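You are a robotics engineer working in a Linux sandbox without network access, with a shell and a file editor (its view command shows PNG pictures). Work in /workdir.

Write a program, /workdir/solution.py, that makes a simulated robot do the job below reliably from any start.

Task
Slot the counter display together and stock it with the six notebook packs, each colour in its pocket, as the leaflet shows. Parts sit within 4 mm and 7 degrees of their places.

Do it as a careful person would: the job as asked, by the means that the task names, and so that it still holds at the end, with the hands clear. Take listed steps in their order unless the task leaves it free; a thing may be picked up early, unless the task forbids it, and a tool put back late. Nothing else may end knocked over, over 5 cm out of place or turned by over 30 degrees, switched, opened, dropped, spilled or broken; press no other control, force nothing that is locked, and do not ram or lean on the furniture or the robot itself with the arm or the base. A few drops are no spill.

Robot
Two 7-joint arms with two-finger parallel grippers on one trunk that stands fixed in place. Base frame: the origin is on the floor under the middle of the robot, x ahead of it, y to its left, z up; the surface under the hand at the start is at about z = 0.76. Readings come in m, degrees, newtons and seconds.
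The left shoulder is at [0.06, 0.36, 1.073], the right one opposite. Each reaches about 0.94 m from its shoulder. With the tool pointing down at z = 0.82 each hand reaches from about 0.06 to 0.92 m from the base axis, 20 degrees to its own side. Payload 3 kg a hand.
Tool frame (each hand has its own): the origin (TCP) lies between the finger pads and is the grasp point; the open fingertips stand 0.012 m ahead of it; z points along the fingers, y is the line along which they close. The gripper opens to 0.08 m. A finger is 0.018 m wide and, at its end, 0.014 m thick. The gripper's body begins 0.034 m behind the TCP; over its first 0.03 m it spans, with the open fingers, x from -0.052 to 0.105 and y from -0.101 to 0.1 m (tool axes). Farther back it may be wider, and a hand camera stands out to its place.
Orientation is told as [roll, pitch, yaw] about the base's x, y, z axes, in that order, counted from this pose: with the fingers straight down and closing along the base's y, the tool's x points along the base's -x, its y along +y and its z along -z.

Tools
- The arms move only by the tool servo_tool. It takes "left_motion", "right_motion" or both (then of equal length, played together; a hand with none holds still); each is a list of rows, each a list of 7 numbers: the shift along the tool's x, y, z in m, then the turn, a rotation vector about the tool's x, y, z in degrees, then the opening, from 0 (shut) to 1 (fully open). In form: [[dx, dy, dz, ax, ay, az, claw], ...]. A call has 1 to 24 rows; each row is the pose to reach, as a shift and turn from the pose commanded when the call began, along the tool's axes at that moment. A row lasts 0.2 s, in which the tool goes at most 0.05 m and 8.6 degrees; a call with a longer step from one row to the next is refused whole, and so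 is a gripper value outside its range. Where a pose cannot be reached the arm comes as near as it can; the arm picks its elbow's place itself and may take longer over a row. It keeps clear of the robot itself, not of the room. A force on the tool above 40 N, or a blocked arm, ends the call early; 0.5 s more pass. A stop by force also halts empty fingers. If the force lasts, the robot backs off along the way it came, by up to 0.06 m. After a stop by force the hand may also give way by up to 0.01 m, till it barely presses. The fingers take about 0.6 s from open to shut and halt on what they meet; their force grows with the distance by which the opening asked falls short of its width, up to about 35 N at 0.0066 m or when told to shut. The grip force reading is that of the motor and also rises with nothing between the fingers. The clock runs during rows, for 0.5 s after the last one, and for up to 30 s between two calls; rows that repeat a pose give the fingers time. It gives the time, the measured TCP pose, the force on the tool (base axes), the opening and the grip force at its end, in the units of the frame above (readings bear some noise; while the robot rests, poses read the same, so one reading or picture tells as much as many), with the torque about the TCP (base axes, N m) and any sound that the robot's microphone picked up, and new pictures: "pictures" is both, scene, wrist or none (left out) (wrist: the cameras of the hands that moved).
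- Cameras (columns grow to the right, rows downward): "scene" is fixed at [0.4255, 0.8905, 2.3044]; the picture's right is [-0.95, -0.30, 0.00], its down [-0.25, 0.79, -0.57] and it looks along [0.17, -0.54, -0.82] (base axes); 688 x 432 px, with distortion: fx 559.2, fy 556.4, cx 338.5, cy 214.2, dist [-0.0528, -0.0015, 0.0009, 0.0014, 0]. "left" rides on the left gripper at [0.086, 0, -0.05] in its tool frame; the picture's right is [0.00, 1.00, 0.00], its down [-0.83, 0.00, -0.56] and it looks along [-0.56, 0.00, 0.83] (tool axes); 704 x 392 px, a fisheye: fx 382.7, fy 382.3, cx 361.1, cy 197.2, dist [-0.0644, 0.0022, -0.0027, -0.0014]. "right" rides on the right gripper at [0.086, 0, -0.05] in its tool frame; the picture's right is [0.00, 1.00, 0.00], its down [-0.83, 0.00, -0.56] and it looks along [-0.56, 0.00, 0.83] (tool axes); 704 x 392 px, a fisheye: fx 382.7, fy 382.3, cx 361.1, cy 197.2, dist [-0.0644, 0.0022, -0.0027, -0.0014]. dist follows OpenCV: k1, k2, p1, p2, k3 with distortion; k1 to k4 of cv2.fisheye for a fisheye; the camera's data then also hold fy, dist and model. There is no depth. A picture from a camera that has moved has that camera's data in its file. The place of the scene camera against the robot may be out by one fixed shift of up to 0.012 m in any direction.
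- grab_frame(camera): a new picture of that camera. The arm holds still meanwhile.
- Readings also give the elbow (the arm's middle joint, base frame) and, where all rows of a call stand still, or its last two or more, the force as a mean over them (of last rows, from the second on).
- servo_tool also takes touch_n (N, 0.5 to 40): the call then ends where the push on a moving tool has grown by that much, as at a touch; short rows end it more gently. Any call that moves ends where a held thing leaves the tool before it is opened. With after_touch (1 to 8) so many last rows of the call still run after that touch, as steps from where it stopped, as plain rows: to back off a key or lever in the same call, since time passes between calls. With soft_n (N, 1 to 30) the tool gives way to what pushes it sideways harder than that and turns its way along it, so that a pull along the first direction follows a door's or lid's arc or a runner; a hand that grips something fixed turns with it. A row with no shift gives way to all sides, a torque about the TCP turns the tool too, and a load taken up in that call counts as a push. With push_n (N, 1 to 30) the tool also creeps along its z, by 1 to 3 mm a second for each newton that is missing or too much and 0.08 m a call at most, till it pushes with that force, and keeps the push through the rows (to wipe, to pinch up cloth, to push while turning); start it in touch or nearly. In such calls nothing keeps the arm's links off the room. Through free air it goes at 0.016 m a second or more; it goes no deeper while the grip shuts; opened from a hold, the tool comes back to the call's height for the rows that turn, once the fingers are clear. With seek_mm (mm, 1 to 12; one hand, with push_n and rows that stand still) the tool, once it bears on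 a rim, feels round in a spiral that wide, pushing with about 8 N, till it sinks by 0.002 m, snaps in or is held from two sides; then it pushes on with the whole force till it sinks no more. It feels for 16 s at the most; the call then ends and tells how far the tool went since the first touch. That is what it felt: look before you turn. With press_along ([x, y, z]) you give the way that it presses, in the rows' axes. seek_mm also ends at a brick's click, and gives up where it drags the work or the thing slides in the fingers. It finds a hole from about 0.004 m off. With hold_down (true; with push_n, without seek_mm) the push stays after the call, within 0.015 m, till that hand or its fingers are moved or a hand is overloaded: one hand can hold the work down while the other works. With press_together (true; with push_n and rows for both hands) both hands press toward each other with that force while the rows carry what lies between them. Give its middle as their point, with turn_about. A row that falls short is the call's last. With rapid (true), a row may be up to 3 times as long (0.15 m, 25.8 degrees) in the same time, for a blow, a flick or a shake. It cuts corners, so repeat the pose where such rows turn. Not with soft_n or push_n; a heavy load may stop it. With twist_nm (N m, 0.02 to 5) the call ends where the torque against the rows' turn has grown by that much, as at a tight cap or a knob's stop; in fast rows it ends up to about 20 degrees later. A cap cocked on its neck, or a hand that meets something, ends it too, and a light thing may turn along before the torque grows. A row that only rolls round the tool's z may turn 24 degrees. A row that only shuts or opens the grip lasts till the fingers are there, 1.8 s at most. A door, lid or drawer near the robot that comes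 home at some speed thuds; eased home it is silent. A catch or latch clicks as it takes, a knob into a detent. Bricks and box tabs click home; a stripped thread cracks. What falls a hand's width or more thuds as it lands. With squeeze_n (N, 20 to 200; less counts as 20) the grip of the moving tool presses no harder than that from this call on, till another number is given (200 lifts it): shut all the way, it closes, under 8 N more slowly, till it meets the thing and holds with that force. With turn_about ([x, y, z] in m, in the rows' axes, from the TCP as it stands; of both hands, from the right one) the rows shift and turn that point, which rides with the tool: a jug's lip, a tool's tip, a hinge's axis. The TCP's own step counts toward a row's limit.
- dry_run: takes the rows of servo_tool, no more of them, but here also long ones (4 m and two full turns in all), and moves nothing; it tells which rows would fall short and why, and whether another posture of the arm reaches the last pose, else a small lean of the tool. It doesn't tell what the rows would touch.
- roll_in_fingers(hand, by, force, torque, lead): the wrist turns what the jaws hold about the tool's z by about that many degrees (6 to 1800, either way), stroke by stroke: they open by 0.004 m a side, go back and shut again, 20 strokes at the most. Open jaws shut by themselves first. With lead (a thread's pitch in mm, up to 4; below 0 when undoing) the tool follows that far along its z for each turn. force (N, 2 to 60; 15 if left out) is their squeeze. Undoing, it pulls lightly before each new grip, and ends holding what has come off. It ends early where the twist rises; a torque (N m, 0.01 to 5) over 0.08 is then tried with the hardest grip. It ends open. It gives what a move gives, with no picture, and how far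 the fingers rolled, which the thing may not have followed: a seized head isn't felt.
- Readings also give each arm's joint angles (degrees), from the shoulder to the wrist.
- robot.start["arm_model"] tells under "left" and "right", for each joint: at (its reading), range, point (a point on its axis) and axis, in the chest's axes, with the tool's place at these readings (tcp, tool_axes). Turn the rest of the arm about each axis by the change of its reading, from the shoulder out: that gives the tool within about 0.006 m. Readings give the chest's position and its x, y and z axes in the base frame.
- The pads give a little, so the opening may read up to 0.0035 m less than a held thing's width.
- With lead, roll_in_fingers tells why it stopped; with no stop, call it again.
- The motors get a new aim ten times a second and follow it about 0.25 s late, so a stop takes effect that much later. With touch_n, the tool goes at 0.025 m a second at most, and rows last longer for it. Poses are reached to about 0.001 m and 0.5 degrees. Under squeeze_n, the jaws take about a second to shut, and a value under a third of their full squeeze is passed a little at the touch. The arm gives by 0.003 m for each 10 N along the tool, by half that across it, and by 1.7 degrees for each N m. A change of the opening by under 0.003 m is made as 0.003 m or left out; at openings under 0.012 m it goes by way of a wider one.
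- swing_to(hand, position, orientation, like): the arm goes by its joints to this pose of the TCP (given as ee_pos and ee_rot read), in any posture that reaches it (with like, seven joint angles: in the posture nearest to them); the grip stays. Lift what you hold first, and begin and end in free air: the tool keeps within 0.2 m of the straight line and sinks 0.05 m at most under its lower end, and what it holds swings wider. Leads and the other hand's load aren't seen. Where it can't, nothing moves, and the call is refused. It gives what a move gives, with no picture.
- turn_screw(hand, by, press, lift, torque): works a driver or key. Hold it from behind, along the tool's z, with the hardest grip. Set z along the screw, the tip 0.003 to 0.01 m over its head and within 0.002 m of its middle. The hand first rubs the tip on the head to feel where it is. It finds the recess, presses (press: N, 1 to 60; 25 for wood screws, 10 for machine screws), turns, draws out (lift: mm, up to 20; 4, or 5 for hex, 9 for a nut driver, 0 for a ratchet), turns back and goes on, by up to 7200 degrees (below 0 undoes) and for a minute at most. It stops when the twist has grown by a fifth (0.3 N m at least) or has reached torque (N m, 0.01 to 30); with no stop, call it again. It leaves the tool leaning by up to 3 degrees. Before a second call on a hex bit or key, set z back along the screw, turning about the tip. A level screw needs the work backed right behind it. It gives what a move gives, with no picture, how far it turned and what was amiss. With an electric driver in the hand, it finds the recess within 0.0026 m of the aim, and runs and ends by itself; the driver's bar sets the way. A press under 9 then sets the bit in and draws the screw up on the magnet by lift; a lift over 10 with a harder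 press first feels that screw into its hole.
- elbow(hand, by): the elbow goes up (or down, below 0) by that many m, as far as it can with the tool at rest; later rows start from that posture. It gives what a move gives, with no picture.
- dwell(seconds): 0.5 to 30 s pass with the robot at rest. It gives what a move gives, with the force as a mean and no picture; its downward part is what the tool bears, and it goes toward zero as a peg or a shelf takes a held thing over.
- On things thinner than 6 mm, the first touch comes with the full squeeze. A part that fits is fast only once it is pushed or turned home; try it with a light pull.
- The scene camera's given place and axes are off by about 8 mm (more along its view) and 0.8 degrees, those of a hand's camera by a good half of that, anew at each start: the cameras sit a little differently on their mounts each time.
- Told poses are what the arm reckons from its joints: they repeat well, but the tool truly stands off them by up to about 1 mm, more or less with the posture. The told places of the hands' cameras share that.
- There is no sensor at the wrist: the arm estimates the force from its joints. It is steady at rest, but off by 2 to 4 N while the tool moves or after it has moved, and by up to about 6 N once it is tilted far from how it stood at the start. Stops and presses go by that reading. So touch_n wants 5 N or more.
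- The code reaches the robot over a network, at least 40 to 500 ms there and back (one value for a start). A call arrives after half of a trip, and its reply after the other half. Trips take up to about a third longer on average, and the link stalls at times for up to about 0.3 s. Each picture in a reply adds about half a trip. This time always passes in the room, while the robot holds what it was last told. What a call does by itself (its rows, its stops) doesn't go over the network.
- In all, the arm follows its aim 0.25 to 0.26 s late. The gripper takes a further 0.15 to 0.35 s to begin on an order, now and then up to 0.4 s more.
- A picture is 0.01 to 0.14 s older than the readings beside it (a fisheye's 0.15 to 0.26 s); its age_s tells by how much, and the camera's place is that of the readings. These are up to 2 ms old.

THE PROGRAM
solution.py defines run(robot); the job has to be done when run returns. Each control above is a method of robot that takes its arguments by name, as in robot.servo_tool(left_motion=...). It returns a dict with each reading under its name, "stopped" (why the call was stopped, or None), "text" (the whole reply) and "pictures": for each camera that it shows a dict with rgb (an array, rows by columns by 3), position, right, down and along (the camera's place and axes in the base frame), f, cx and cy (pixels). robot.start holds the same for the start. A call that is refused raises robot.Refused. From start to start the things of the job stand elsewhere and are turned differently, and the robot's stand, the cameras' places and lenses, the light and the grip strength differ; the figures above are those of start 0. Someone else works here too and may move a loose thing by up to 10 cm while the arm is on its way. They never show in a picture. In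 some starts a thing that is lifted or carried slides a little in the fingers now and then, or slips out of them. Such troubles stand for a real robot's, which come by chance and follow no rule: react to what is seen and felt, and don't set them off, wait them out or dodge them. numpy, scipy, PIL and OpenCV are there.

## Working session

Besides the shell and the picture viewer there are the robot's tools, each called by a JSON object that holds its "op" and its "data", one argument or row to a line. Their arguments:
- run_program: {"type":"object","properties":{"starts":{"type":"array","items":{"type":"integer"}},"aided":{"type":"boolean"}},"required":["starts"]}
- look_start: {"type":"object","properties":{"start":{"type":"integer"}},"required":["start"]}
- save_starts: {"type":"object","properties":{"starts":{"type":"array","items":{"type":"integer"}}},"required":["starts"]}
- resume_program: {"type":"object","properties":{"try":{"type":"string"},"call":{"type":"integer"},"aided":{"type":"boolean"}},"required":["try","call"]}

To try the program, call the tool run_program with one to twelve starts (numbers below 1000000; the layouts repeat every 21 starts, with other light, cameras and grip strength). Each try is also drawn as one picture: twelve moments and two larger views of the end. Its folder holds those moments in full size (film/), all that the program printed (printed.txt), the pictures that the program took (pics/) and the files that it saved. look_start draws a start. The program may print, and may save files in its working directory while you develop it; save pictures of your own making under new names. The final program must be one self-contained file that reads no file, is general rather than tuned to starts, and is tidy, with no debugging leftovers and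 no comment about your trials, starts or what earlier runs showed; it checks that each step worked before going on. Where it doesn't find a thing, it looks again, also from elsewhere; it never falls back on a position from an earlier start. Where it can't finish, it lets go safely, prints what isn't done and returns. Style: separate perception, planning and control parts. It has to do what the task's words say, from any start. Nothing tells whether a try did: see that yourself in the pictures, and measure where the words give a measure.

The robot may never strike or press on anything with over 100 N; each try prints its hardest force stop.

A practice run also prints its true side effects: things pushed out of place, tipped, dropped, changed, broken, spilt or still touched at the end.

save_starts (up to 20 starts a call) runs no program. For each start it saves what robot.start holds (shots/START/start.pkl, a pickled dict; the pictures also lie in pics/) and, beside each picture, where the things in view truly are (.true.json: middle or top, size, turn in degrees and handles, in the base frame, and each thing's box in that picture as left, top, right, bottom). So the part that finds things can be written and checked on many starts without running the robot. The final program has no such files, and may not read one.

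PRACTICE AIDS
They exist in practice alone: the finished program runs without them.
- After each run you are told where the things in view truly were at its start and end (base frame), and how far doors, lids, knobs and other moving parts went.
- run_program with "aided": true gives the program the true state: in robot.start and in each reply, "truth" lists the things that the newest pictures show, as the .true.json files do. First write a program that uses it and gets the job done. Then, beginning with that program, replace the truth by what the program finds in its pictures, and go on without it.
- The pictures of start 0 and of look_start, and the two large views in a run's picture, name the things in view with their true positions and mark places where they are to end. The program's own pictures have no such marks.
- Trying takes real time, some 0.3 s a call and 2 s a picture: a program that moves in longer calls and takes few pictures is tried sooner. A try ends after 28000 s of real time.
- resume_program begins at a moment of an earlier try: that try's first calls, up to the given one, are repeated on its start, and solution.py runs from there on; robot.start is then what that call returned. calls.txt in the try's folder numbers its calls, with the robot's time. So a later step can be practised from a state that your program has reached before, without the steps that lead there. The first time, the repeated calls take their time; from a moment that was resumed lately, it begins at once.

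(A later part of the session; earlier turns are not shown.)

```bash
cd /workdir && sed -n 1,330p src/c_planning.py
```

```text
# ======================================================================================
# PLANNING
# ======================================================================================

DOWN = np.diag([-1.0, 1.0, -1.0, 1.0])          # the tool with its fingers straight down
SIDE = {"left": 1, "right": -1}
OTHER = {"left": "right", "right": "left"}
SHOULDER = {hand: np.array([0.06, 0.36 * SIDE[hand], 1.073]) for hand in HANDS}
UPPER_ARM, FOREARM, FOREARM_KINK, WRIST_OFFSET, WRIST_TO_TCP = 0.3266, 0.3928, 12.0, 0.088, 0.207
LONGEST_STRETCH, SHORTEST_STRETCH, FARTHEST_ACROSS = 0.711, 0.24, 0.28
TWIST_MIDDLE, TWIST_SPAN = -45.0, 157.0         # of the last joint
MOST_BEND, MOST_ROLL = 135.0, 115.0             # between forearm and tool, and about the forearm
STEEPEST = 67.0                                 # the tool's tilt near to things
STAND_OFF = 0.065                               # of a hand that looks at what it is about to grip
HANDS_APART, WRISTS_APART = 0.025, 0.2
CAMERA_IN_TOOL, CAMERA_DIP = np.array([0.086, 0, -0.05]), 56.0


def tool_pose(position, yaw=0.0, pitch=0.0):
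    return pose(position, yaw, pitch) @ DOWN


def backed_off(tool, distance):
    return tool @ pose((0, 0, -distance))


def dot(first, second):
    return (first * second).sum(-1, keepdims=True)


def tilt_of(tools):
    """How far the fingers point away from straight down."""
    return np.degrees(np.arccos(np.clip(-tools[..., 2, 2], -1, 1)))


class Wrist:
    """How an arm with its elbow up holds the tool, or each of several tools."""

    def __init__(self, hand, tools):
        axis = tools[..., :3, 2]
        forearm = flange = tools[..., :3, 3] - WRIST_TO_TCP * axis - SHOULDER[hand]
        for _ in range(2):
            out = unit(forearm - dot(forearm, axis) * axis)
            centre = flange - WRIST_OFFSET * out
            length = np.sqrt(dot(centre, centre))
            cosine = (length ** 2 + FOREARM ** 2 - UPPER_ARM ** 2) / (2 * length * FOREARM)
            droop = np.arccos(np.clip(cosine, -1, 1)) + np.radians(FOREARM_KINK)
            under = unit(centre * centre[..., 2:] / length ** 2 - EZ)
            forearm = centre / length * np.cos(droop) + under * np.sin(droop)
        twist = np.degrees(np.arctan2(-dot(out, tools[..., :3, 1]), -dot(out, tools[..., :3, 0])))[..., 0]
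        self.stretch, self.twist = length[..., 0], wrap(SIDE[hand] * twist - TWIST_MIDDLE)
        self.bend = np.degrees(np.arccos(np.clip(dot(forearm, axis)[..., 0], -1, 1)))
        self.roll = np.degrees(np.arccos(np.clip(dot(unit(np.cross(forearm, axis)), unit(np.cross(EZ, centre)))[..., 0], -1, 1)))
        self.forearm = np.zeros(tools.shape)
        self.forearm[..., :3, :] = np.stack([np.cross(np.cross(axis, out), forearm), np.cross(axis, out), forearm,
                                             centre + SHOULDER[hand]], -1)
        self.forearm[..., 3, 3] = 1


def reaches(hand, tools):
    wrist = Wrist(hand, tools)
    easy = (tilt_of(tools) < 25) | (wrist.roll <= np.minimum(4 * wrist.bend - 20, MOST_ROLL)) & (wrist.bend <= MOST_BEND)
    return (easy & (SHORTEST_STRETCH <= wrist.stretch) & (wrist.stretch <= LONGEST_STRETCH)
            & (np.abs(wrist.twist) <= TWIST_SPAN) & (-SIDE[hand] * tools[..., 1, 3] <= FARTHEST_ACROSS))


def within_reach(hand, tool):
    """The pose, drawn toward the shoulder as far as the arm's length demands."""
    for _ in range(6):
        excess = Wrist(hand, tool).stretch - LONGEST_STRETCH
        if excess <= 0:
            break
        tool = pose(unit((SHOULDER[hand] - tool[:3, 3]) * (1, 1, 0)) * (excess + 0.0003)) @ tool
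    return tool


def leg(hand, start, end, step=0.04, turn=7.5):
    """Poses along a straight line, with the tool turning the way round that the wrist can go."""
    def coordinates(tool):
        tilt = unit(np.cross(-EZ, tool[:3, 2])) * tilt_of(tool)
        out = tool[:3, 3] - SHOULDER[hand]
        middle = np.degrees(np.arctan2(out[1], out[0])) + TWIST_MIDDLE * SIDE[hand]
        yaw = yaw_of(step_pose([0, 0, 0, *-tilt]) @ tool @ DOWN)
        return np.r_[tool[:3, 3], tilt[:2], middle + wrap(yaw - middle)]

    first, change = coordinates(start), coordinates(end) - coordinates(start)
    if gap_between(start, end)[1] < 10:
        change[5] = wrap(change[5])
    count = int(max(np.linalg.norm(change[:3]) / step, np.linalg.norm(change[3:]) / turn)) + 1
    return [step_pose([*values[:5], 0]) @ pose(yaw=values[5]) @ DOWN
            for values in (first + change * (i + 1) / count for i in range(count))]


def box_gaps(first, second, poses):
    """For each pose of the first boxes in the frame of the second, a lower bound of their
    distance, from the axes that may separate them. Boxes come as (lows, highs)."""
    turns = poses[:, :3, :3]
    own, eye = turns.transpose(0, 2, 1), np.broadcast_to(np.eye(3), turns.shape)
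    mixed = np.cross(eye[:, :, None], own[:, None] + (1e-7, 2e-7, 3e-7)).reshape(-1, 9, 3)
    axes = np.concatenate([eye, own, unit(mixed)], axis=1)
    middles = (first[0] + first[1]) / 2 @ own + poses[:, None, :3, 3]
    at_first = axes @ middles.transpose(0, 2, 1)
    half_first = np.abs(axes @ turns) @ (first[1] - first[0]).T / 2
    at_second, half_second = axes @ (second[0] + second[1]).T / 2, np.abs(axes) @ (second[1] - second[0]).T / 2
    gaps = np.abs(at_first[..., None] - at_second[:, :, None]) - half_first[..., None] - half_second[:, :, None]
    return gaps.max(1).min((1, 2))


def clearance(movers, poses, scene, most=0.06):
    """For each pose, the room between the scene and the bodies that ride in that pose's frame."""
    poses = np.reshape(poses, (-1, 4, 4))
    room = np.full(len(poses), most)
    for mover, body in itertools.product(movers, scene):
        relative = inverse(body.pose) @ poses @ mover.pose
        middles = relative[:, :3, :3] @ mover.shape.middle + relative[:, :3, 3]
        outside = np.maximum(np.abs(middles - body.shape.middle) - body.shape.size / 2, 0)
        near = np.linalg.norm(outside, axis=1) - np.linalg.norm(mover.shape.size) / 2 < room
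        if near.any():
            gaps = box_gaps((mover.shape.lows, mover.shape.highs), (body.shape.lows, body.shape.highs),
                            relative[near])
            room[near] = np.minimum(room[near], gaps)
    return room


def hand_movers(opening, hold=None):
    """The bodies that ride with a tool: the hand, and what it holds."""
    movers = hand_bodies(np.eye(4), opening)
    return movers + [Body(hold.part.kind, inverse(hold.grip))] if hold else movers


def route(hand, start, goal, movers, scene):
    """Up, across and down, at the lowest height that leaves enough room. Returns the poses and that room."""
    floor, scene = max(start[2, 3], goal[2, 3]), [*scene, TABLE]
    at_start, at_goal = clearance(movers, [start, goal], scene)
    wanted, best = min(0.04, 0.9 * at_goal), None
    for height in np.arange(floor, max(1.33, floor + 0.01), 0.02):
        corners = [start, *(within_reach(hand, raised(end, height - end[2, 3])) for end in (start, goal)), goal]
        pairs = list(zip(corners, corners[1:]))
        up, across, down = (clearance(movers, leg(hand, *pair, 0.012, 4), scene).min() for pair in pairs)
        up -= min(at_start, 0)
        room = min(across, wanted) + 3 * min(up, down, 0)
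        if best is None or room > best[0] + 0.002:
            best = room, min(across, up, down), pairs
        if room >= wanted or across >= wanted and up < 0:
            break
    _, room, pairs = best
    path = [tool for pair in pairs if max(gap_between(*pair)) > 1e-4 for tool in leg(hand, *pair)]
    return [within_reach(hand, tool) for tool in path[:-1]] + [goal], room


def way_out(part, tool, movers, scene):
    """The shift that lifts a gripped part from among the things round it."""
    axes = [axis * np.sign(axis[2]) for axis in part.pose[:3, :3].T]
    ways = [way for way in (*axes, EZ, -tool[:3, 2]) if way[2] > 0.5]

    def room_along(start, way):
        path = [pose(way * lift) @ start for lift in np.arange(0.006, 0.12, 0.008)]
        return np.minimum(clearance(movers, path, scene), 0.001).mean()

    way = max(ways, key=lambda way: room_along(tool, way) + 0.0005 * way[2])
    lifts = np.arange(0.035, 0.13, 0.015)
    return way * next((lift for lift in lifts if room_along(pose(way * lift) @ tool, EZ) > 0), lifts[-1])


def lift_for(movers, tool, scene, room):
    """How far the tool has to be raised till its bodies have that much room."""
    lifts = np.arange(0, 0.3, 0.001)
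    enough = clearance(movers, [raised(tool, lift) for lift in lifts], scene, room + 0.001) >= room
    return lifts[np.argmax(enough)]


class Grasp:
    """A way to take a part: the hand, the tool's pose in the part's frame, the width between
    the fingers and how far they reach down the part's sides; once it is chosen, also the part."""

    def __init__(self, hand, grip, width, depth, cost):
        self.hand, self.grip, self.width, self.depth, self.cost = hand, grip, width, depth, cost
        self.part = None

    @property
    def gape(self):
        """How far the fingers open round the part."""
        return min(FULL_OPENING, self.width + (0.006 if self.width == PACK_THICKNESS else 0.011))

    def changed(self, **values):
        grasp = copy.copy(self)
        vars(grasp).update(values)
        return grasp


def both_ways(*values):
    return sorted({sign * value for value in values for sign in (-1, 1)})


# The plain grips on an upright part: places along its top edge, depths of the fingertips under
# that edge, and turns of the tool about its closing line. Deep grips bear a part that slides a little.
PLAIN_GRIPS = {
    "panel": ((NOTCH_AT[-1],), (0.04, 0.032, 0.024), (0,)),
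    **dict.fromkeys([*BOARD_HEIGHT, "header"],
                    (both_ways(0, 0.035, 0.05, 0.058, 0.068), (0.04, 0.032, 0.024, 0.018, 0.013), (0,))),
    "low riser": (both_ways(0, 0.015, 0.03), (0.024, 0.013), both_ways(0, 20)),
    "tall riser": (both_ways(0, 0.015, 0.03), (0.04, 0.026, 0.013), both_ways(0, 20)),
    "pack": (both_ways(0, 0.012, 0.024, 0.034), (0.036, 0.027, 0.0175), both_ways(0, 15, 30)),
    "post": (both_ways(0, 0.007), (0.04, 0.024), both_ways(*range(0, 70, 6))),
}


def grasps_along(shape, frame, width, alongs, depths, pitches):
    """The grasps over one side of a part. The frame's z points out of that side, its y is the closing line."""
    found = []
    for along, depth, pitch, yaw in itertools.product(alongs, depths, pitches, (0, 180)):
        grip = frame @ tool_pose((along, 0, FINGER_TIP - depth)) @ pose(pitch=pitch, yaw=yaw)
        sight = inverse(grip) @ pose(shape.middle)
        poor_view = sight[0, 3] > 0.002
        lever = np.linalg.norm(np.cross(grip[:3, 3] - shape.middle, frame[:3, 2]))
        found.append(Grasp(None, grip, width, depth, 20 * lever - 100 * depth + abs(pitch) / 20 + 2 * poor_view))
    rooms = clearance(hand_movers(found[0].gape), [grasp.grip for grasp in found], [Body("part", np.eye(4), shape)])
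    return [grasp.changed(hand=hand) for grasp, room in zip(found, rooms) if room > 0.0003 for hand in HANDS]


@functools.cache
def plain_grasps(kind):
    shape = SHAPES[kind]
    return grasps_along(shape, pose(shape.size * EZ), PACK_THICKNESS if kind == "pack" else shape.size[1], *PLAIN_GRIPS[kind])


def pinches(kind):
    """The blocks of a part that fit between the fingers, each with the axis along which they close."""
    shape = SHAPES[kind]
    low, high = shape.lows.min(0), shape.highs.max(0)
    if kind == "pack":
        return [(shape.lows[1] * (1, 1, 0), shape.highs[1], 1)]
    found = [(low, high, axis) for axis in range(3) if shape.size[axis] < FULL_OPENING - 0.004]
    return found + [(shape.lows[0], shape.highs[2], 2)] if kind == "panel" else found


def side_frames(low, high, closing):
    """The four sides of a block round its closing line: each one's frame, its length, and the depth under it."""
    size, axes = high - low, np.eye(3)
    for out in (sign * axes[axis] for axis in range(3) if axis != closing for sign in (1, -1)):
        frame = pose((low + high + out * size) / 2)
        frame[:3, :3] = np.transpose([np.cross(axes[closing], out), axes[closing], out])
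        yield frame, np.abs(frame[:3, 0]) @ size, np.abs(out) @ size


@functools.cache
def all_grasps(kind):
    """The grasps for a part that lies in any pose."""
    shape, found = SHAPES[kind], []
    for low, high, closing in pinches(kind):
        for frame, length, room in side_frames(low, high, closing):
            span = max(0.0, length / 2 - 0.012)
            alongs = np.linspace(-span, span, 1 + 2 * round(span / 0.024))
            depths = (0.002, 0.008) if room <= PLATE else [d for d in (0.012, 0.024, 0.038) if d < room + 0.011]
            pitches = both_ways(0, 15, 30) if room <= PLATE else both_ways(0, 20, 40, 60)
            found += grasps_along(shape, frame, round((high - low)[closing], 4), alongs, depths, pitches)
    on_part = [np.any(np.all((shape.lows - 0.003 < point) & (point < shape.highs + 0.003), axis=1))
               for point in (apply(grasp.grip, (0, 0, FINGER_TIP - min(grasp.depth / 2, 0.009))) for grasp in found)]
    found = list(itertools.compress(found, on_part))
    if kind == "pack":
        for frame, _, room in side_frames(shape.lows[0], shape.highs[0], 2):
            if room < 0.05:
                found += grasps_along(shape, frame, shape.highs[0, 2], both_ways(0.055), (0.02, 0.012), (0,))
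    return plain_grasps(kind) + [grasp.changed(cost=grasp.cost + 1.5 + 3 * (abs(grasp.grip[2, 1]) > 0.5)) for grasp in found]


def hold_for(part, grasp):
    """The opening to ask for and the hardest squeeze: the risers are light cartons."""
    if "riser" in part.kind:
        return grasp.width - 0.004, 20
    return 0.0, 24 if grasp.width == PACK_THICKNESS else 200


def turns_of(part):
    """The turns that a part may have in its place."""
    return same_outline(part.shape) if part.kind in ("low riser", "tall riser", "post") else [np.eye(4)]


def in_reach(options, place):
    """The grasps with which their hands can hold the part there, and a little above."""
    found = []
    for hand in HANDS:
        own = [grasp for grasp in options if grasp.hand == hand]
        tools = place @ np.reshape([grasp.grip for grasp in own], (-1, 4, 4))
        able = reaches(hand, tools) & reaches(hand, raised(tools, 0.035)) & (tilt_of(tools) <= STEEPEST)
        strain = 3 * np.maximum(Wrist(hand, tools).stretch - 0.5, 0) + np.maximum(tilt_of(tools) - 30, 0) / 15
        found += [own[i].changed(cost=own[i].cost + strain[i]) for i in np.flatnonzero(able)]
    return found


def with_room(options, place, scene, backs=(0,), least=0.0015):
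    """The grasps whose hands have room there, and on the last stretch of their way in; the best first."""
    for back in backs:
        found = []
        for gape in {grasp.gape for grasp in options}:
            own = [grasp for grasp in options if grasp.gape == gape]
            tools = backed_off(place @ np.array([grasp.grip for grasp in own]), back)
            rooms = clearance(hand_movers(gape if back < STAND_OFF else FULL_OPENING), tools, scene, least + 0.006)
            found += [grasp.changed(cost=grasp.cost + (back == 0) * 200 * (least + 0.006 - room))
                      for grasp, room in zip(own, rooms) if room >= least]
        options = found
    return sorted(options, key=lambda grasp: grasp.cost)


def usable(options, place, scene, backs=(0,), least=0.0015):
    """The grasps for which hand and forearm have reach and room with the part at that place."""
    found, arm = [], [Body("forearm", np.eye(4), FOREARM_END)]
    options = with_room(in_reach(options, place), place, [*scene, TABLE], backs, least)
    for hand in HANDS:
        own = [grasp for grasp in options if grasp.hand == hand]
        if own:
            forearms = Wrist(hand, place @ np.array([grasp.grip for grasp in own])).forearm
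            found += itertools.compress(own, clearance(arm, forearms, [*scene, TABLE], 0.01) >= 0.005)
    return sorted(found, key=lambda grasp: grasp.cost)


def ways_to_take(part, options, scene, least=0.0015):
    """The grasps with which the part can be taken where it is; those that have snagged come last."""
    def snags(grasp):
        return sum(np.abs(grasp.grip - grip).max() < 0.4 and gap_between(grasp.grip, grip)[0] < 0.02 for grip in part.snags)

    options = usable(options, part.pose, [body for body in scene if body is not part], (0, 0.015, 0.03, STAND_OFF), least)
    return sorted((grasp.changed(part=part, cost=grasp.cost + 2.5 * snags(grasp)) for grasp in options), key=cost_of)


class Goal:
    """Where a part is to go: its poses there, the things round it, and from how high it may be let go."""
```

```bash
cd /workdir && sed -n 330,580p src/c_planning.py; cat src/d_control.py
```

```text
    def __init__(self, part, place, scene, drop=0.0):
        self.places, self.drop = [place @ turn for turn in turns_of(part)], drop
        self.scene = [body for body in scene if body is not part]

    def ways(self, options, least=0.0015):
        """The grasps that suit the goal, each with the pose that it gives the part; the best first."""
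        found = [(grasp, place) for place in self.places
                 for grasp in usable(options, raised(place, self.drop), self.scene, least=least)]
        return sorted(found, key=lambda way: way[0].cost)


def plan_grasp(part, scene, goal=None, least=0.0015):
    """The best plain grasp that has reach and room both where the part is and at its goal."""
    options = ways_to_take(part, plain_grasps(part.kind), scene, least)
    if goal is not None:
        options = [grasp for grasp, _ in goal.ways(options)]
    return options[0] if options else None


def cost_of(grasp):
    return np.inf if grasp is None else grasp.cost


def plan_pick(part, scene, goal):
    """A grasp for a part in any pose: one that suits the goal, or else one from which the other
    hand can take it over."""
    grasp = plan_grasp(part, scene, goal)
    if grasp is not None and not part.snags:
        return grasp
    options = ways_to_take(part, all_grasps(part.kind), scene)
    direct = next((grasp for grasp, _ in goal.ways(options)), None)
    takers = [grasp for grasp, _ in goal.ways(all_grasps(part.kind))] if options else []
    for giver in options[:40:2]:
        if giver.cost + 6 < cost_of(direct) and plan_meeting(part, giver, takers, [b for b in scene if b is not part]):
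            return giver
    return direct


MEETINGS = np.array([pose((x, y, z), yaw, pitch, roll) for x in (0.45, 0.55, 0.68) for y in (0, 0.13, -0.13)
                     for z in (0.93, 1.02, 1.12) for yaw in both_ways(0, 30) for pitch in both_ways(0, 25)
                     for roll in both_ways(0, 20)])


def plan_meeting(part, giver, takers, scene):
    """Where one hand can offer the part so that the other gets one of the takers' grasps.
    Returns that grasp and the part's pose."""
    giving = [body for back in (0, 0.04) for body in hand_bodies(backed_off(giver.grip, back), giver.gape)]
    wrist = apply(giver.grip, (0, 0, -WRIST_TO_TCP))
    takers = [grasp for grasp in takers if grasp.hand != giver.hand
              and np.linalg.norm(apply(grasp.grip, (0, 0, -WRIST_TO_TCP)) - wrist) > WRISTS_APART]
    for taker in with_room(takers, np.eye(4), giving, (0, 0.035, STAND_OFF), HANDS_APART)[:8]:
        grips = {grasp.hand: grasp.grip for grasp in (giver, taker)}
        across = unit(apply(grips["left"], (0, 0, -WRIST_TO_TCP)) - apply(grips["right"], (0, 0, -WRIST_TO_TCP)))
        up = -grips["left"][:3, 2] - grips["right"][:3, 2] + 0.05 * (grips["left"][:3, 0] + grips["right"][:3, 0])
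        up = unit(up - (up @ across) * across)
        frame = pose((giver.grip + taker.grip)[:3, 3] / 2)
        frame[:3, :3] = np.transpose([np.cross(across, up), across, up])
        places = MEETINGS @ inverse(frame)
        able, strain = np.ones(len(places), bool), 3 * places[:, 2, 3] + 2 * np.abs(places[:, 1, 3])
        for hand, back in itertools.product(HANDS, (0, STAND_OFF)):
            tools = backed_off(places @ grips[hand], back)
            arm = Wrist(hand, tools)
            able &= reaches(hand, tools) & (tilt_of(tools) < 100)
            strain += (tilt_of(tools) / 70) ** 2 + ((arm.bend - 70) / 70) ** 2 + (arm.twist / TWIST_SPAN) ** 4
        movers = [Body(part.kind, np.eye(4)), *giving, *hand_bodies(backed_off(taker.grip, 0.03), FULL_OPENING)]
        places = places[able][np.argsort(strain[able])[:60]]
        places = places[clearance(movers, places, [*scene, TABLE]) >= 0.05]
        if len(places):
            return taker.changed(part=part), places[0]
    return None


def entering_pose(kind, place):
    """How a part goes down toward its place: a panel with its back corner first, and a part for
    a pocket a little off the back wall."""
    if kind == "panel":
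        corner = pose((0.07, 0, 0))
        return place @ corner @ pose(pitch=2.5) @ inverse(corner)
    return pose((0, -0.0015 * (kind in POCKETED), 0)) @ place


def looking_pose(target, bearing, distance, dip=CAMERA_DIP, tilt=0.0):
    """The tool's pose whose camera sees the target from that far, along that bearing and dip."""
    tool = tool_pose((0, 0, 0), bearing, -tilt)
    ray = pose(yaw=bearing, pitch=dip)[:3, 0]
    return pose(target - distance * ray - apply(tool, CAMERA_IN_TOOL)) @ tool


def plan_lookout(hand, target, bearings, scene, keep_off=(), distances=(0.24, 0.28, 0.32, 0.36, 0.4, 0.45),
                 slants=((45, 0), (35, 12), (60, 0))):
    """Where an empty hand can stand to see the target: near to it, and along a liked bearing."""
    options = itertools.product(enumerate(bearings), enumerate(distances), enumerate(slants))
    movers = hand_movers(FULL_OPENING)
    for (_, bearing), (_, distance), (_, slant) in sorted(options, key=lambda o: sum(rank for rank, _ in o)):
        tool = looking_pose(target, bearing, distance, *slant)
        if (reaches(hand, tool) and tool[2, 3] > TABLE_Z + 0.06 and clearance(movers, tool, scene)[0] >= 0.03
                and clearance(movers, tool, keep_off, 0.08)[0] >= 0.07):
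            return tool
    return None


TABLE_FRONT = 0.39                              # no thing is set down nearer than this
SITE_X, SITE_YAW = 0.53, -90.0
SITE_SHIFT, SITE_TURN = 0.015, 6.0              # how near to the site is near enough


def plan_site(plinth, scene):
    """Where the display is to be built: facing the robot, in reach of both hands, clear of the racks."""
    sites = [pose((SITE_X, y, TABLE_Z), SITE_YAW) for y in np.arange(-0.12, 0.121, 0.01)]
    deep = Body("plinth", pose((0, 0.05, 0)), Shape().block(*plinth.shape.size[:2] + (0, 0.1), PLINTH_TOP))
    room = clearance([deep], sites, scene, 0.06)
    return sites[int(np.argmax(room - 0.2 * np.abs([site[1, 3] for site in sites])))]


def turn_to(place, goal):
    return wrap(yaw_of(goal) - yaw_of(place))


def swept_by(plinth, site):
    """The room that the plinth takes on its way to the site, and with the fingertips that turn it there."""
    shift, turn = site[:3, 3] - plinth.pose[:3, 3], turn_to(plinth.pose, site)
    wide = Shape().block(*plinth.shape.size[:2] + 0.04 * (abs(turn) > SITE_TURN), PLINTH_TOP)
    return ([Body("plinth", pose(shift * share) @ plinth.pose) for share in np.linspace(0, 1, 6)]
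            + [Body("plinth", site @ pose(yaw=-turn * share), wide) for share in np.linspace(0, 1, 2 + int(abs(turn) / 12))])


def free_run(hand, tools, scene):
    """The first of these poses, as far as the shut hand has reach and room."""
    tools = list(itertools.takewhile(lambda tool: reaches(hand, tool), tools))
    return tools and tools[:np.argmin(np.r_[clearance(hand_movers(0.0), tools, scene, 0.01) >= 0.008, False])]


def plan_drag(plinth, site, scene):
    """Fingertips on the plinth's leading rim draw it toward the site. Returns the hand and its poses."""
    shift = site[:3, 3] - plinth.pose[:3, 3]
    heading, rim = unit(shift @ plinth.pose[:3, :3]), plinth.shape.size[:2] / 2 - 0.017
    point = apply(plinth.pose, heading / np.max(np.abs(heading[:2]) / rim) + (PLINTH_TOP + FINGER_TIP) * EZ)
    runs = [(hand, free_run(hand, [tool_pose(point + shift * share, yaw * SIDE[hand])
                                   for share in np.linspace(0, 1, 20)], scene))
            for hand, yaw in itertools.product(HANDS, (-90, -45, -135, 0))]
    return max(((hand, run) for hand, run in runs if len(run) > 3), default=None,
               key=lambda option: len(option[1]) - Wrist(option[0], option[1][0]).stretch)


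def plan_turn(plinth, site, scene):
    """Both hands take the plinth between their shut fingertips and turn it toward the site as far as
    they can. Returns each hand's pose in the plinth's frame, and the plinth's poses."""
    turn, half, movers = turn_to(plinth.pose, site), plinth.shape.size / 2, hand_movers(0.0)
    shift = site[:3, 3] - plinth.pose[:3, 3]
    places = [pose(shift * min(1, share * abs(turn) / 30)) @ plinth.pose @ pose(yaw=turn * share)
              for share in np.linspace(0, 1, 2 + int(abs(turn) / 3))]

    def holds(hand, out):
        sideways = np.sign(turn) * np.cross(EZ, out)
        for share, yaw in itertools.product(both_ways(0, 0.5, 1), range(0, 360, 45)):
            lever = share * min(0.07, np.abs(sideways) @ half - 0.025)
            away = np.abs(out) @ half + np.abs(out @ pose(yaw=yaw)[:3, :3]) @ (0.009, 0.017, 0) + 0.007
            grip = tool_pose(out * away + sideways * lever + (0.014 + FINGER_TIP) * EZ, yaw)
            tools = itertools.takewhile(lambda tool: SIDE[hand] * (tool[1, 3] - plinth.pose[1, 3]) > 0.06,
                                        (place @ grip for place in places))
            run = free_run(hand, tools, scene)
            if len(run) >= min(4, len(places)):
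                yield grip, lever, len(run), SIDE[hand] * run[len(run) // 2][1, 0]

    options = []
    for out in (EX, EY, -EX, -EY):
        for pair in itertools.product(holds("left", out), holds("right", -out)):
            grips, levers, counts, cameras_out = zip(*pair)
            if 0 <= sum(levers) <= 0.08:
                options.append((min(counts) + sum(cameras_out) / 2 - 10 * abs(levers[0] - levers[1]), min(counts), grips))
    for _, count, (left, right) in sorted(options, key=lambda option: -option[0]):
        if clearance(movers, inverse(right) @ left, movers, 0.1)[0] >= 0.085:
            return {"left": left, "right": right}, places[:count]
    return None


def plan_nudge(riser, scene):
    """A riser that has no room for the hand round it is drawn along its length by a fingertip on
    its top, till it has. Returns the hand and its poses."""
    others, shape = [body for body in scene if body is not riser], [Body(riser.kind, np.eye(4))]
    top = apply(riser.pose, (0, 0, riser.shape.size[2] + FINGER_TIP))
    for distance in sorted(both_ways(*np.arange(0.02, 0.25, 0.02)), key=abs):
        shifts = [pose(riser.pose[:3, 0] * distance * share) for share in np.linspace(0.1, 1, 10)]
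        moved = Body(riser.kind, shifts[-1] @ riser.pose)
        if (moved.middle[0] < TABLE_FRONT or clearance(shape, [s @ riser.pose for s in shifts], others).min() < 0.008
                or plan_grasp(moved, others, least=0.008) is None):
            continue
        for hand, tilt, yaw in itertools.product(sorted(HANDS, key=lambda h: -SIDE[h] * top[1]), (0, 15), range(0, 360, 30)):
            tool = tool_pose(top, yaw, 0) @ pose(pitch=-tilt)
            path = [tool, *(shift @ tool for shift in shifts)]
            if all(reaches(hand, step) for step in path) and clearance(hand_movers(0), path, others).min() >= 0.008:
                return hand, path
    return None


def table_spots(near, span):
    """Places on the strip of table in front of the racks, the nearest first."""
    spots = [pose((x, y, TABLE_Z), yaw) for x in np.arange(TABLE_FRONT, 0.6, 0.025) for y in np.arange(*span, 0.025)
             for yaw in (0, 90) if (y > span[0] + 0.04 if yaw else x > TABLE_FRONT + 0.02)]
    return sorted(spots, key=lambda spot: np.linalg.norm(spot[:3, 3] - near))


def plan_aside(hold, held, scene):
    """A free spot for a part that is held in that pose, with its lowest face on the table."""
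    up = held[:3, np.argmax(np.abs(held[2, :3]))]
    level = step_pose([0, 0, 0, *Rotation.align_vectors([EZ], [up * np.sign(up[2])])[0].as_rotvec(degrees=True)]) @ held
    middle, lowest = apply(level, hold.part.shape.middle), apply(level, hold.part.shape.corners)[:, 2].min()
    places = np.array(table_spots(middle, (-0.6, 0.6))) @ pose((-middle[0], -middle[1], -lowest)) @ level
    rooms = clearance([Body(hold.part.kind, np.eye(4))], places, scene)
    return next((place for margin in (0.055, 0.02) for place in places[rooms >= margin]
                 if usable([hold], place, scene)), None)


SMALL_PULL, SMALL_TURN = 0.04, 20.0             # well short of putting a rack out of place


def plan_pull(rack, scene):
    """Where a rack is to be drawn so that its parts can be taken. The board rack goes back later;
    the others stay, and are drawn only a little."""
    base = rack[0]
    origin, yaw = base.pose[:3, 3], yaw_of(base.pose)
    if base.kind == "post stand":
        way = unit((SHOULDER["left" if origin[1] > 0 else "right"] - origin) * (1, 1, 0))
        turn = np.clip(wrap(np.degrees(np.arctan2(way[1], way[0])) + 90 - yaw, 180), -SMALL_TURN, SMALL_TURN)
        places = [pose(origin + way * SMALL_PULL * shift, yaw + turn * share)
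                  for shift in (1, 0.75, 0.5) for share in (1, 0.5, 0)]
    else:
        pulls, spare = (np.arange(0.025, 0.2, 0.01), 0.008) if base.kind == "board rack" else ((0.03, SMALL_PULL), 0.004)
        places = [base.pose @ pose((0, -pull, 0)) for pull in pulls]
        places = [place for place in places if all_handy(rack, place @ pose((0, spare, 0)), scene)]
    return next((place for place in places if clearance([Body(base.kind, np.eye(4))], place, scene)[0] >= 0.008
                 and plan_handle(rack, place, scene)), None)


def all_handy(rack, place, scene):
    """Whether the rack's parts could be taken from straight above, were it at that place."""
    motion = place @ inverse(rack[0].pose)
    return all(usable([grasp for grasp in plain_grasps(part.kind) if tilt_of(grasp.grip) < 1], motion @ part.pose, scene)
               for part in rack[1:])


def plan_handle(rack, place, scene):
    """The foremost part by which the rack can be slid to that place, and the grasp for it."""
    for part in sorted(rack[1:], key=lambda part: part.middle[0]):
        options = ways_to_take(part, plain_grasps(part.kind), [*scene, *rack])
        for grasp in usable(options, place @ inverse(rack[0].pose) @ part.pose, scene):
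            return grasp.changed(part=part)
    return None


# ======================================================================================
# CONTROL
# ======================================================================================

GIVE = 0.0004                                   # of an arm, for each newton
PLAIN_POSTURE = [30, -30, 0, 140, 0, 65, 30]


class Trouble(Exception):
    """A step did not go as planned."""


class FellShort(Trouble):
    """A hand came only near to its goal."""


class Arms:
    """Moves the arms through poses of the base frame, and keeps their latest readings."""

    ROWS = 22

    def __init__(self, robot):
        self.robot, self.state = robot, robot.start
        self.aim = {hand: self.tool(hand) for hand in HANDS}
        self.claw = {hand: min(1.0, self.opening(hand) / FULL_OPENING) for hand in HANDS}
        self.gripping = set()

    def call(self, control, **arguments):
        try:
            return getattr(self.robot, control)(**arguments)
        except self.robot.Refused as refusal:
            raise Trouble(f"the robot refused: {refusal}") from refusal

    def tool(self, hand):
        roll, pitch, yaw = self.state[f"{hand}_ee_rot"]
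        return pose(self.state[f"{hand}_ee_pos"], yaw, pitch, roll) @ DOWN

    def opening(self, hand):
        return self.state[f"{hand}_gripper_width"]

    def force(self, hand):
        return np.array(self.state[f"{hand}_contact_force"])

    def holds(self, hand):
        """Whether something keeps the fingers wider apart than they were told."""
        return self.opening(hand) > self.claw[hand] * FULL_OPENING + 0.0018

    def picture(self, hand):
        return self.call("grab_frame", camera=hand)["pictures"][hand]

    def play(self, pieces, **options):
        motions = {f"{hand}_motion": [[*pose_step(inverse(self.aim[hand]) @ tool).tolist(), self.claw[hand]]
                                      for tool in piece] for hand, piece in pieces.items()}
        self.state = self.call("servo_tool", **motions, **options)
        for hand, piece in pieces.items():
            self.aim[hand] = self.tool(hand) if self.state["stopped"] else piece[-1]

    def follow(self, paths, **options):
        """Takes each hand through its poses, one row each. Returns why it stopped early, if so."""
        for first in range(0, max(map(len, paths.values())), self.ROWS):
            self.play({hand: path[first:first + self.ROWS] for hand, path in paths.items()}, **options)
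            for hand in self.gripping:
                if not self.holds(hand):
                    raise Trouble(f"the {hand} hand has lost what it held")
            if self.state["stopped"]:
                return self.state["stopped"]
        return None

    def travel(self, hand, path):
        """A move through free air."""
        stopped = self.follow({hand: path})
        distance, angle = gap_between(self.tool(hand), path[-1])
        if not stopped and (distance > 0.002 or angle > 1):
            self.aim[hand] = self.tool(hand)
            stopped = self.follow({hand: leg(hand, self.aim[hand], path[-1]) + path[-1:]})
            distance, angle = gap_between(self.tool(hand), path[-1])
        if stopped:
            raise Trouble(f"the {hand} hand was {stopped}")
        if distance > 0.008 or angle > 3:
            self.aim[hand] = self.tool(hand)
            raise FellShort(f"the {hand} hand fell short of its goal")
        self.aim[hand] = blend(self.aim[hand], self.tool(hand), 0.3)

    def straight(self, hand, goal, step=0.03):
        self.travel(hand, leg(hand, self.aim[hand], goal, step))

    def wound_up(self, hand):
        """Whether the elbow has wandered off to one side."""
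        return not -80 < self.state[f"{hand}_joint angles"][2] < 25

    def unwind(self, hand, tool):
        """Takes up the plain posture for this pose; the hand may swing wide meanwhile."""
        turn = Rotation.from_matrix((tool @ DOWN)[:3, :3]).as_euler("xyz", degrees=True)
        self.state = self.call("swing_to", hand=hand, position=tool[:3, 3].tolist(), orientation=turn.tolist(),
                               like=PLAIN_POSTURE)
        self.aim[hand] = self.tool(hand) if self.state["stopped"] else tool

    def settle(self, hand, goal, point, tolerance=0.0003):
        """Goes to the pose, then trims it till a point of the tool's frame reads as in place."""
        self.straight(hand, goal, 0.015)
        for _ in range(3):
            miss = apply(goal, point) - apply(self.tool(hand), point)
            if np.linalg.norm(miss) < tolerance:
                break
            self.follow({hand: [pose(0.8 * miss) @ self.aim[hand]] * 2})

    def probe(self, hand, shifts, newtons=8.0):
        """Moves through shifts from the present aim till the tool touches. Tells whether it did."""
        return self.follow({hand: [pose(shift) @ self.aim[hand] for shift in shifts]}, touch_n=newtons) is not None

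    def wiggle(self, hand, frame, width):
        """Presses down lightly while the tool sways along and about the axes of a level frame."""
        phases = np.linspace(0, 2 * np.pi, self.ROWS + 1)[1:]
        sways = [pose((0.5 * width * np.sin(3 * phase), width * np.sin(2 * phase), 0), 200 * width * np.sin(3 * phase))
                 for phase in phases]
        self.follow({hand: [frame @ sway @ inverse(frame) @ self.aim[hand] for sway in sways]},
                    push_n=7, press_along=(-self.aim[hand][2, :3]).tolist())
        self.aim[hand] = raised(self.tool(hand), -GIVE * max(0, self.force(hand)[2]))

    def carry_between(self, motions):
        """Both hands press toward each other while they make these motions."""
        self.follow({hand: [motion @ self.aim[hand] for motion in motions] for hand in HANDS},
                    push_n=12, press_together=True)
        self.aim = {hand: self.tool(hand) for hand in HANDS}

    def set_opening(self, hand, width, squeeze=200):
        claw = float(np.clip(width / FULL_OPENING, 0, 1))
        if claw != self.claw[hand]:
            self.claw[hand] = claw
            self.play({hand: [self.aim[hand]] * 2}, squeeze_n=squeeze)
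```

```bash
cd /workdir && sed -n 1,340p src/e_job.py
```

```text
# ======================================================================================
# JOB
# ======================================================================================

REST = {hand: tool_pose((0.38, 0.57 * SIDE[hand], 1.06)) for hand in HANDS}
SURVEYS = (
    (("left", (0.4, 0.22, 1.12), 0, 0), ("left", (0.6, 0.25, 1.12), 0, 0),
     ("right", (0.4, -0.2, 1.12), 0, 0), ("right", (0.62, -0.2, 1.13), -25, 0),
     ("right", (0.74, -0.4, 1.13), 10, -10)),
    (("left", (0.42, 0.45, 1.15), -50, 0), ("left", (0.66, 0.3, 1.15), -90, 0),
     ("left", (0.42, 0.15, 1.15), 30, 0), ("right", (0.42, -0.15, 1.15), -30, 0),
     ("right", (0.45, -0.5, 1.15), 40, 0), ("right", (0.72, -0.2, 1.15), -40, -10)),
)
ATTEMPTS = 7
SEATED = 0.007                                  # a part this near to its floor is past all narrows


class Handling:
    """Moves the hands among the things on the table: looks, takes, hands over and puts down."""

    def __init__(self, robot):
        self.arms, self.table = Arms(robot), Table()
        self.held = {}                  # hand: the grasp that it has made

    # ---- Moving and looking

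    def view(self, hand):
        arms = self.arms
        return View(arms.picture(hand), hand, self.table.mounts[hand],
                    {h: arms.tool(h) for h in HANDS}, {h: arms.opening(h) for h in HANDS})

    def movers(self, hand):
        return hand_movers(self.arms.opening(hand), self.held.get(hand))

    def hand_at(self, hand):
        """The hand and its load, where they are now."""
        bodies = self.movers(hand)
        move_bodies(bodies, self.arms.aim[hand])
        return bodies

    def loaded_hand(self, hand):
        return self.hand_at(hand) if hand in self.held else []

    def go(self, hand, goal, make_way=True):
        """Takes a hand and its load along a free route; an idle hand in the way goes to rest first."""
        other = OTHER[hand]
        path, room = route(hand, self.arms.aim[hand], goal, self.movers(hand), self.table.scene() + self.loaded_hand(other))
        if room < -0.002:
            raise Trouble(f"there is no free way for the {hand} hand")
        if make_way and other not in self.held:
            if clearance(self.movers(hand), path, self.hand_at(other), 0.08).min() < 0.065:
                self.rest(other)
        self.arms.travel(hand, path)

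    def rest(self, hand):
        with suppress(FellShort):
            self.go(hand, REST[hand], make_way=False)
        if self.arms.wound_up(hand):
            self.arms.unwind(hand, REST[hand])

    def lower(self, hand, distance, newtons=8.0, narrows=()):
        """Goes down that far, gently at first, at last and past the narrows, which are given as depths.
        Returns how much of the way is left."""
        start = self.arms.tool(hand)[2, 3]
        depths = np.linspace(0, distance, int(np.ceil(max(distance, 0) / 0.0011)) + 1)[1:]
        near = np.abs(depths[:, None] - [0.003, *narrows, distance - 0.003]).min(1) < 0.0045
        self.arms.probe(hand, [-depth * EZ for depth in depths[near | (np.arange(len(depths)) % 8 == 0)]], newtons)
        return distance - (start - self.arms.tool(hand)[2, 3])

    def look_from(self, hand, tool):
        self.arms.set_opening(hand, FULL_OPENING)
        with suppress(FellShort):
            self.go(hand, tool)
        return self.view(hand)

    def lookout(self, hand, target, bearings, **options):
        """Where an empty hand can see the target from. Its bearings count toward the other side."""
        return plan_lookout(hand, target, [-SIDE[hand] * bearing for bearing in bearings],
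                            self.table.scene(), self.loaded_hand(OTHER[hand]), **options)

    def look_at(self, hand, target, bearings, **options):
        tool = self.lookout(hand, target, bearings, **options)
        if tool is None:
            raise Trouble(f"the {hand} hand finds no place to look from")
        return self.look_from(hand, tool)

    def look_round(self, target):
        """Views of the table round the target, from high up and from one side after another."""
        near = "left" if target[1] > 0 else "right"
        for hand, bearing in ((near, 130), (near, 65), (near, 0), (OTHER[near], 50), (OTHER[near], 105), (near, -55)):
            tool = self.lookout(hand, np.array([*target[:2], TABLE_Z + 0.03]), (bearing, bearing - 20, bearing + 20),
                                distances=(0.38, 0.44, 0.5), slants=((65, 0), (52, 0)))
            if tool is not None and hand not in self.held:
                if OTHER[hand] not in self.held:
                    self.rest(OTHER[hand])
                yield self.look_from(hand, tool)

    def survey(self):
        views = []
        for hand in HANDS:
            self.arms.straight(hand, raised(self.arms.aim[hand], 1.12 - self.arms.aim[hand][2, 3]))
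        for stations in SURVEYS:
            for hand in HANDS:
                self.arms.straight(OTHER[hand], raised(REST[OTHER[hand]], 0.06), 0.045)
                for _, position, yaw, pitch in (station for station in stations if station[0] == hand):
                    self.arms.straight(hand, tool_pose(position, yaw, pitch), 0.045)
                    views.append(self.view(hand))
            missing = self.table.read(views)
            if missing is None:
                return
        raise Trouble(f"the {missing} was not found")

    def locate(self, group, views, span=0.012):
        """Makes sure of a group's place from these views, or else from further ones."""
        if self.table.confirm(views, group, span, [body for hand in self.held for body in self.hand_at(hand)[2:]]):
            return
        if group in self.table.loose:
            self.search_for(group[0])
            return
        views = []
        for view in self.look_round(group[0].middle):
            views.append(view)
            if self.table.find_again(views, group):
                return
        raise Trouble(f"the {group[0].name} is lost")

    def search_for(self, part):
        """Looks for a part that is not where it was: round that place first, then farther off."""
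        self.table.lose(part)
        views = []
        for shift in ((0, 0, 0), (-0.12, 0.14, 0), (-0.12, -0.14, 0), (0.16, 0, 0)):
            target, views = part.middle + shift, views[:2]
            for count, view in enumerate(self.look_round(target), 1):
                views.append(view)
                if count == 4 and self.table.find_lost(views, part, target):
                    return
            if len(views) > 1 and self.table.find_lost(views, part, target):
                return
        raise Trouble(f"the {part.name} is lost")

    # ---- Taking and putting down

    def take(self, plan, name):
        """Grips a part. The plan gives the grasp, with its part, for things as they stand now."""
        for _ in range(6):
            grasp = plan()
            if grasp is None:
                raise Trouble(f"the {name} cannot be gripped where it is")
            hand, part, tool = grasp.hand, grasp.part, grasp.part.pose @ grasp.grip
            group = self.table.group_of(part)
            views = [self.look_from(hand, within_reach(hand, backed_off(tool, STAND_OFF)))]
            stand_off = self.arms.aim[hand]
            self.locate(group, views)
            distance, angle = gap_between(tool, part.pose @ grasp.grip)
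            if distance > 0.008 or angle > 5 or self.arms.aim[hand] is not stand_off:
                continue
            if part is not group[0] and not self.table.measure_racked(views, part):
                self.search_for(part)
            elif self.close_on(grasp):
                return hand
        raise Trouble(f"the {name} could not be gripped")

    def close_on(self, grasp):
        """Goes in from the stand-off and grips. Fingers that take a thin part by its edges first
        feel for what it lies on."""
        arms, hand, part, tool = self.arms, grasp.hand, grasp.part, grasp.part.pose @ grasp.grip
        way_in = [within_reach(hand, backed_off(tool, back)) for back in np.linspace(grasp.depth + 0.011, 0, 10)]
        arms.set_opening(hand, grasp.gape)
        arms.straight(hand, way_in[0], 0.015)
        if not arms.follow({hand: way_in}, touch_n=8):
            arms.settle(hand, tool, np.zeros(3), 0.0006)
            if grasp.depth < PLATE and arms.probe(hand, np.outer(np.arange(1, 6) * 0.001, tool[:3, 2]), 6):
                arms.straight(hand, backed_off(arms.aim[hand], 0.0004))
            asked, squeeze = hold_for(part, grasp)
            arms.set_opening(hand, asked, squeeze)
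            if max(asked + 0.002, grasp.width - 0.003) < arms.opening(hand) < grasp.width + 0.003:
                self.held[hand] = grasp
                arms.gripping.add(hand)
                return True
            arms.set_opening(hand, grasp.gape)
        part.snags.append(grasp.grip)
        arms.straight(hand, within_reach(hand, backed_off(tool, STAND_OFF)), 0.015)
        return False

    def lift_out(self, hand):
        part, tool = self.held[hand].part, self.arms.aim[hand]
        part.homes.append(part.pose)
        self.table.remove(part)
        shift = way_out(part, tool, self.movers(hand), self.table.scene())
        self.arms.straight(hand, within_reach(hand, pose(shift) @ tool), 0.008)

    def let_go(self, hand):
        hold = self.held.pop(hand)
        self.arms.gripping.discard(hand)
        self.arms.set_opening(hand, hold.gape)
        self.arms.straight(hand, within_reach(hand, backed_off(self.arms.aim[hand], hold.depth + 0.018)), 0.012)

    def hand_over(self, giver, goal):
        """The other hand takes the part over, with a grasp that suits the goal."""
        hold, taker = self.held[giver], OTHER[giver]
        part = hold.part
        meeting = plan_meeting(part, hold, [grasp for grasp, _ in goal.ways(all_grasps(part.kind))], self.table.scene())
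        if meeting is None:
            raise Trouble(f"the {part.name} cannot be handed over")
        grasp, place = meeting
        self.rest(taker)
        self.go(giver, place @ hold.grip)
        for _ in range(3):
            part.pose = self.arms.tool(giver) @ inverse(hold.grip)
            views = [self.look_from(taker, backed_off(part.pose @ grasp.grip, STAND_OFF)), self.view(giver)]
            before = part.pose
            if not self.table.measure_offered(views, part, self.arms.tool(giver)):
                raise Trouble(f"the {part.name} is not to be seen in the fingers")
            hold.grip = inverse(part.pose) @ self.arms.tool(giver)
            if gap_between(before @ grasp.grip, part.pose @ grasp.grip)[0] < 0.008 and self.close_on(grasp):
                self.let_go(giver)
                self.rest(giver)
                return
        raise Trouble(f"the {part.name} could not be handed over")

    def pick(self, part, goal):
        """Gets the part into a hand in a way that suits the goal. Returns that hand and the part's pose there."""
        if not self.held:
            self.lift_out(self.take(lambda: plan_pick(part, self.table.scene(), goal), part.name))
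        for _ in HANDS:
            (hand, hold), = self.held.items()
            for _, place in goal.ways([hold], least=0.0):
                return hand, place
            self.hand_over(hand, goal)
        raise Trouble(f"the {part.name} is held the wrong way")

    def put_down(self, hand, place):
        hold = self.held[hand]
        self.go(hand, raised(place @ hold.grip, 0.035))
        self.lower(hand, 0.037)
        hold.part.pose = max((place @ turn for turn in turns_of(hold.part)), key=lambda turned: turned[2, 2].round(2))
        self.table.loose.append([hold.part])
        self.let_go(hand)

    def put_aside(self, hand):
        """Puts what the hand holds on a free spot of the table, the way up that it is held."""
        hold = self.held[hand]
        held = self.arms.aim[hand] @ inverse(hold.grip)
        place = plan_aside(hold, held, self.table.scene())
        if place is None:
            raise Trouble(f"there is no room to put the {hold.part.name} down")
        self.put_down(hand, place)

    def free_hands(self):
        """After a step that went wrong: notes what has left the fingers, and takes empty hands into free air."""
        arms, table = self.arms, self.table
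        for hand, hold in list(self.held.items()):
            if hold.part in table.scene():
                self.let_go(hand)
            elif not arms.holds(hand):
                del self.held[hand]
                arms.gripping.discard(hand)
                if not self.held:
                    hold.part.pose = arms.tool(hand) @ inverse(hold.grip)
                    table.lose(hold.part)
        for hand in HANDS:
            if hand not in self.held:
                with suppress(FellShort):
                    for tool in (backed_off(arms.aim[hand], 0.04), raised(backed_off(arms.aim[hand], 0.04), 0.03)):
                        if tool[2, 3] < REST[hand][2, 3] + 0.1:
                            arms.straight(hand, within_reach(hand, tool), 0.015)

    # ---- Sliding things over the table

    def hover(self, tools, group):
        """Brings shut hands over these poses. Tells whether the group still stands as it did."""
        before = group[0].pose
        for hand in HANDS:
            if hand not in tools or len(tools) > 1 and hand == "right":
                self.rest(hand)
        for hand, tool in tools.items():
            self.arms.set_opening(hand, 0)
            self.go(hand, raised(tool, 0.05), make_way=False)
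        self.locate(group, [self.view(hand) for hand in tools])
        distance, angle = gap_between(before, group[0].pose)
        return distance < 0.005 and angle < 2 and all(self.arms.claw[hand] == 0 for hand in tools)

    def rise_and_see(self, hands, group):
        aim = self.arms.aim
        self.arms.follow({hand: [raised(aim[hand], lift) for lift in (0.01, 0.04, 0.07, 0.1)] for hand in hands})
        aim.update({hand: self.arms.tool(hand) for hand in hands})
        self.locate(group, [self.view(hand) for hand in hands], 0.03)

    def drag(self, group, hand, tools, newtons):
        """Draws a thing over the table with shut fingertips on its top."""
        arms = self.arms
        if self.hover({hand: tools[0]}, group):
            arms.straight(hand, raised(tools[0], 0.006))
            if self.lower(hand, 0.012, 6) > 0.001:
                start = arms.tool(hand)
                path = [pose(tool[:3, 3] - tools[0][:3, 3]) @ arms.aim[hand] for tool in tools]
                arms.follow({hand: path[:1] * 2 + path}, push_n=newtons)
                arms.aim[hand] = arms.tool(hand)
                move_bodies(group, pose((arms.tool(hand) - start)[:3, 3] * (1, 1, 0)))
            self.rise_and_see([hand], group)

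    def nudge(self, part):
        """Draws a part to where it can be gripped. Tells whether there was a way to."""
        plan = plan_nudge(part, self.table.scene())
        if plan is not None:
            self.drag(self.table.group_of(part), *plan, 6)
        return plan is not None


class Job(Handling):
    """The leaflet's steps, and what has to be made ready for them."""

    def __init__(self, robot):
        super().__init__(robot)
        self.steps = leaflet()
        self.site, self.homes = None, {}

    # ---- Making room

    def frame_at_site(self):
        return [Body("plinth", self.site), *self.table.display[1:],
                *(Body(step.name, self.site @ step.place) for step in self.steps_left()
                  if step.name == "panel" or step.name in BOARD_HEIGHT)]

    def clear_away(self, zone):
        """Sets aside the risers that stand in the zone, or where they could not be gripped later."""
        table, frame = self.table, self.frame_at_site()

        def fine(riser, others):
            place = next(step.place for step in self.steps if step.name == riser.kind)
            pocket = Goal(riser, self.site @ place, frame, POCKETED[riser.kind])
            return (clearance([Body(riser.kind, np.eye(4))], riser.pose, zone)[0] >= 0.02
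                    and plan_grasp(riser, others + frame, pocket) is not None)

        def goals_for(riser):
            others = table.scene(without=[riser])
            low, high = sorted(rack[0].pose[1, 3] for rack in table.racks[:2])
            spots = table_spots(riser.middle, (low - 0.115, high + 0.25))
```

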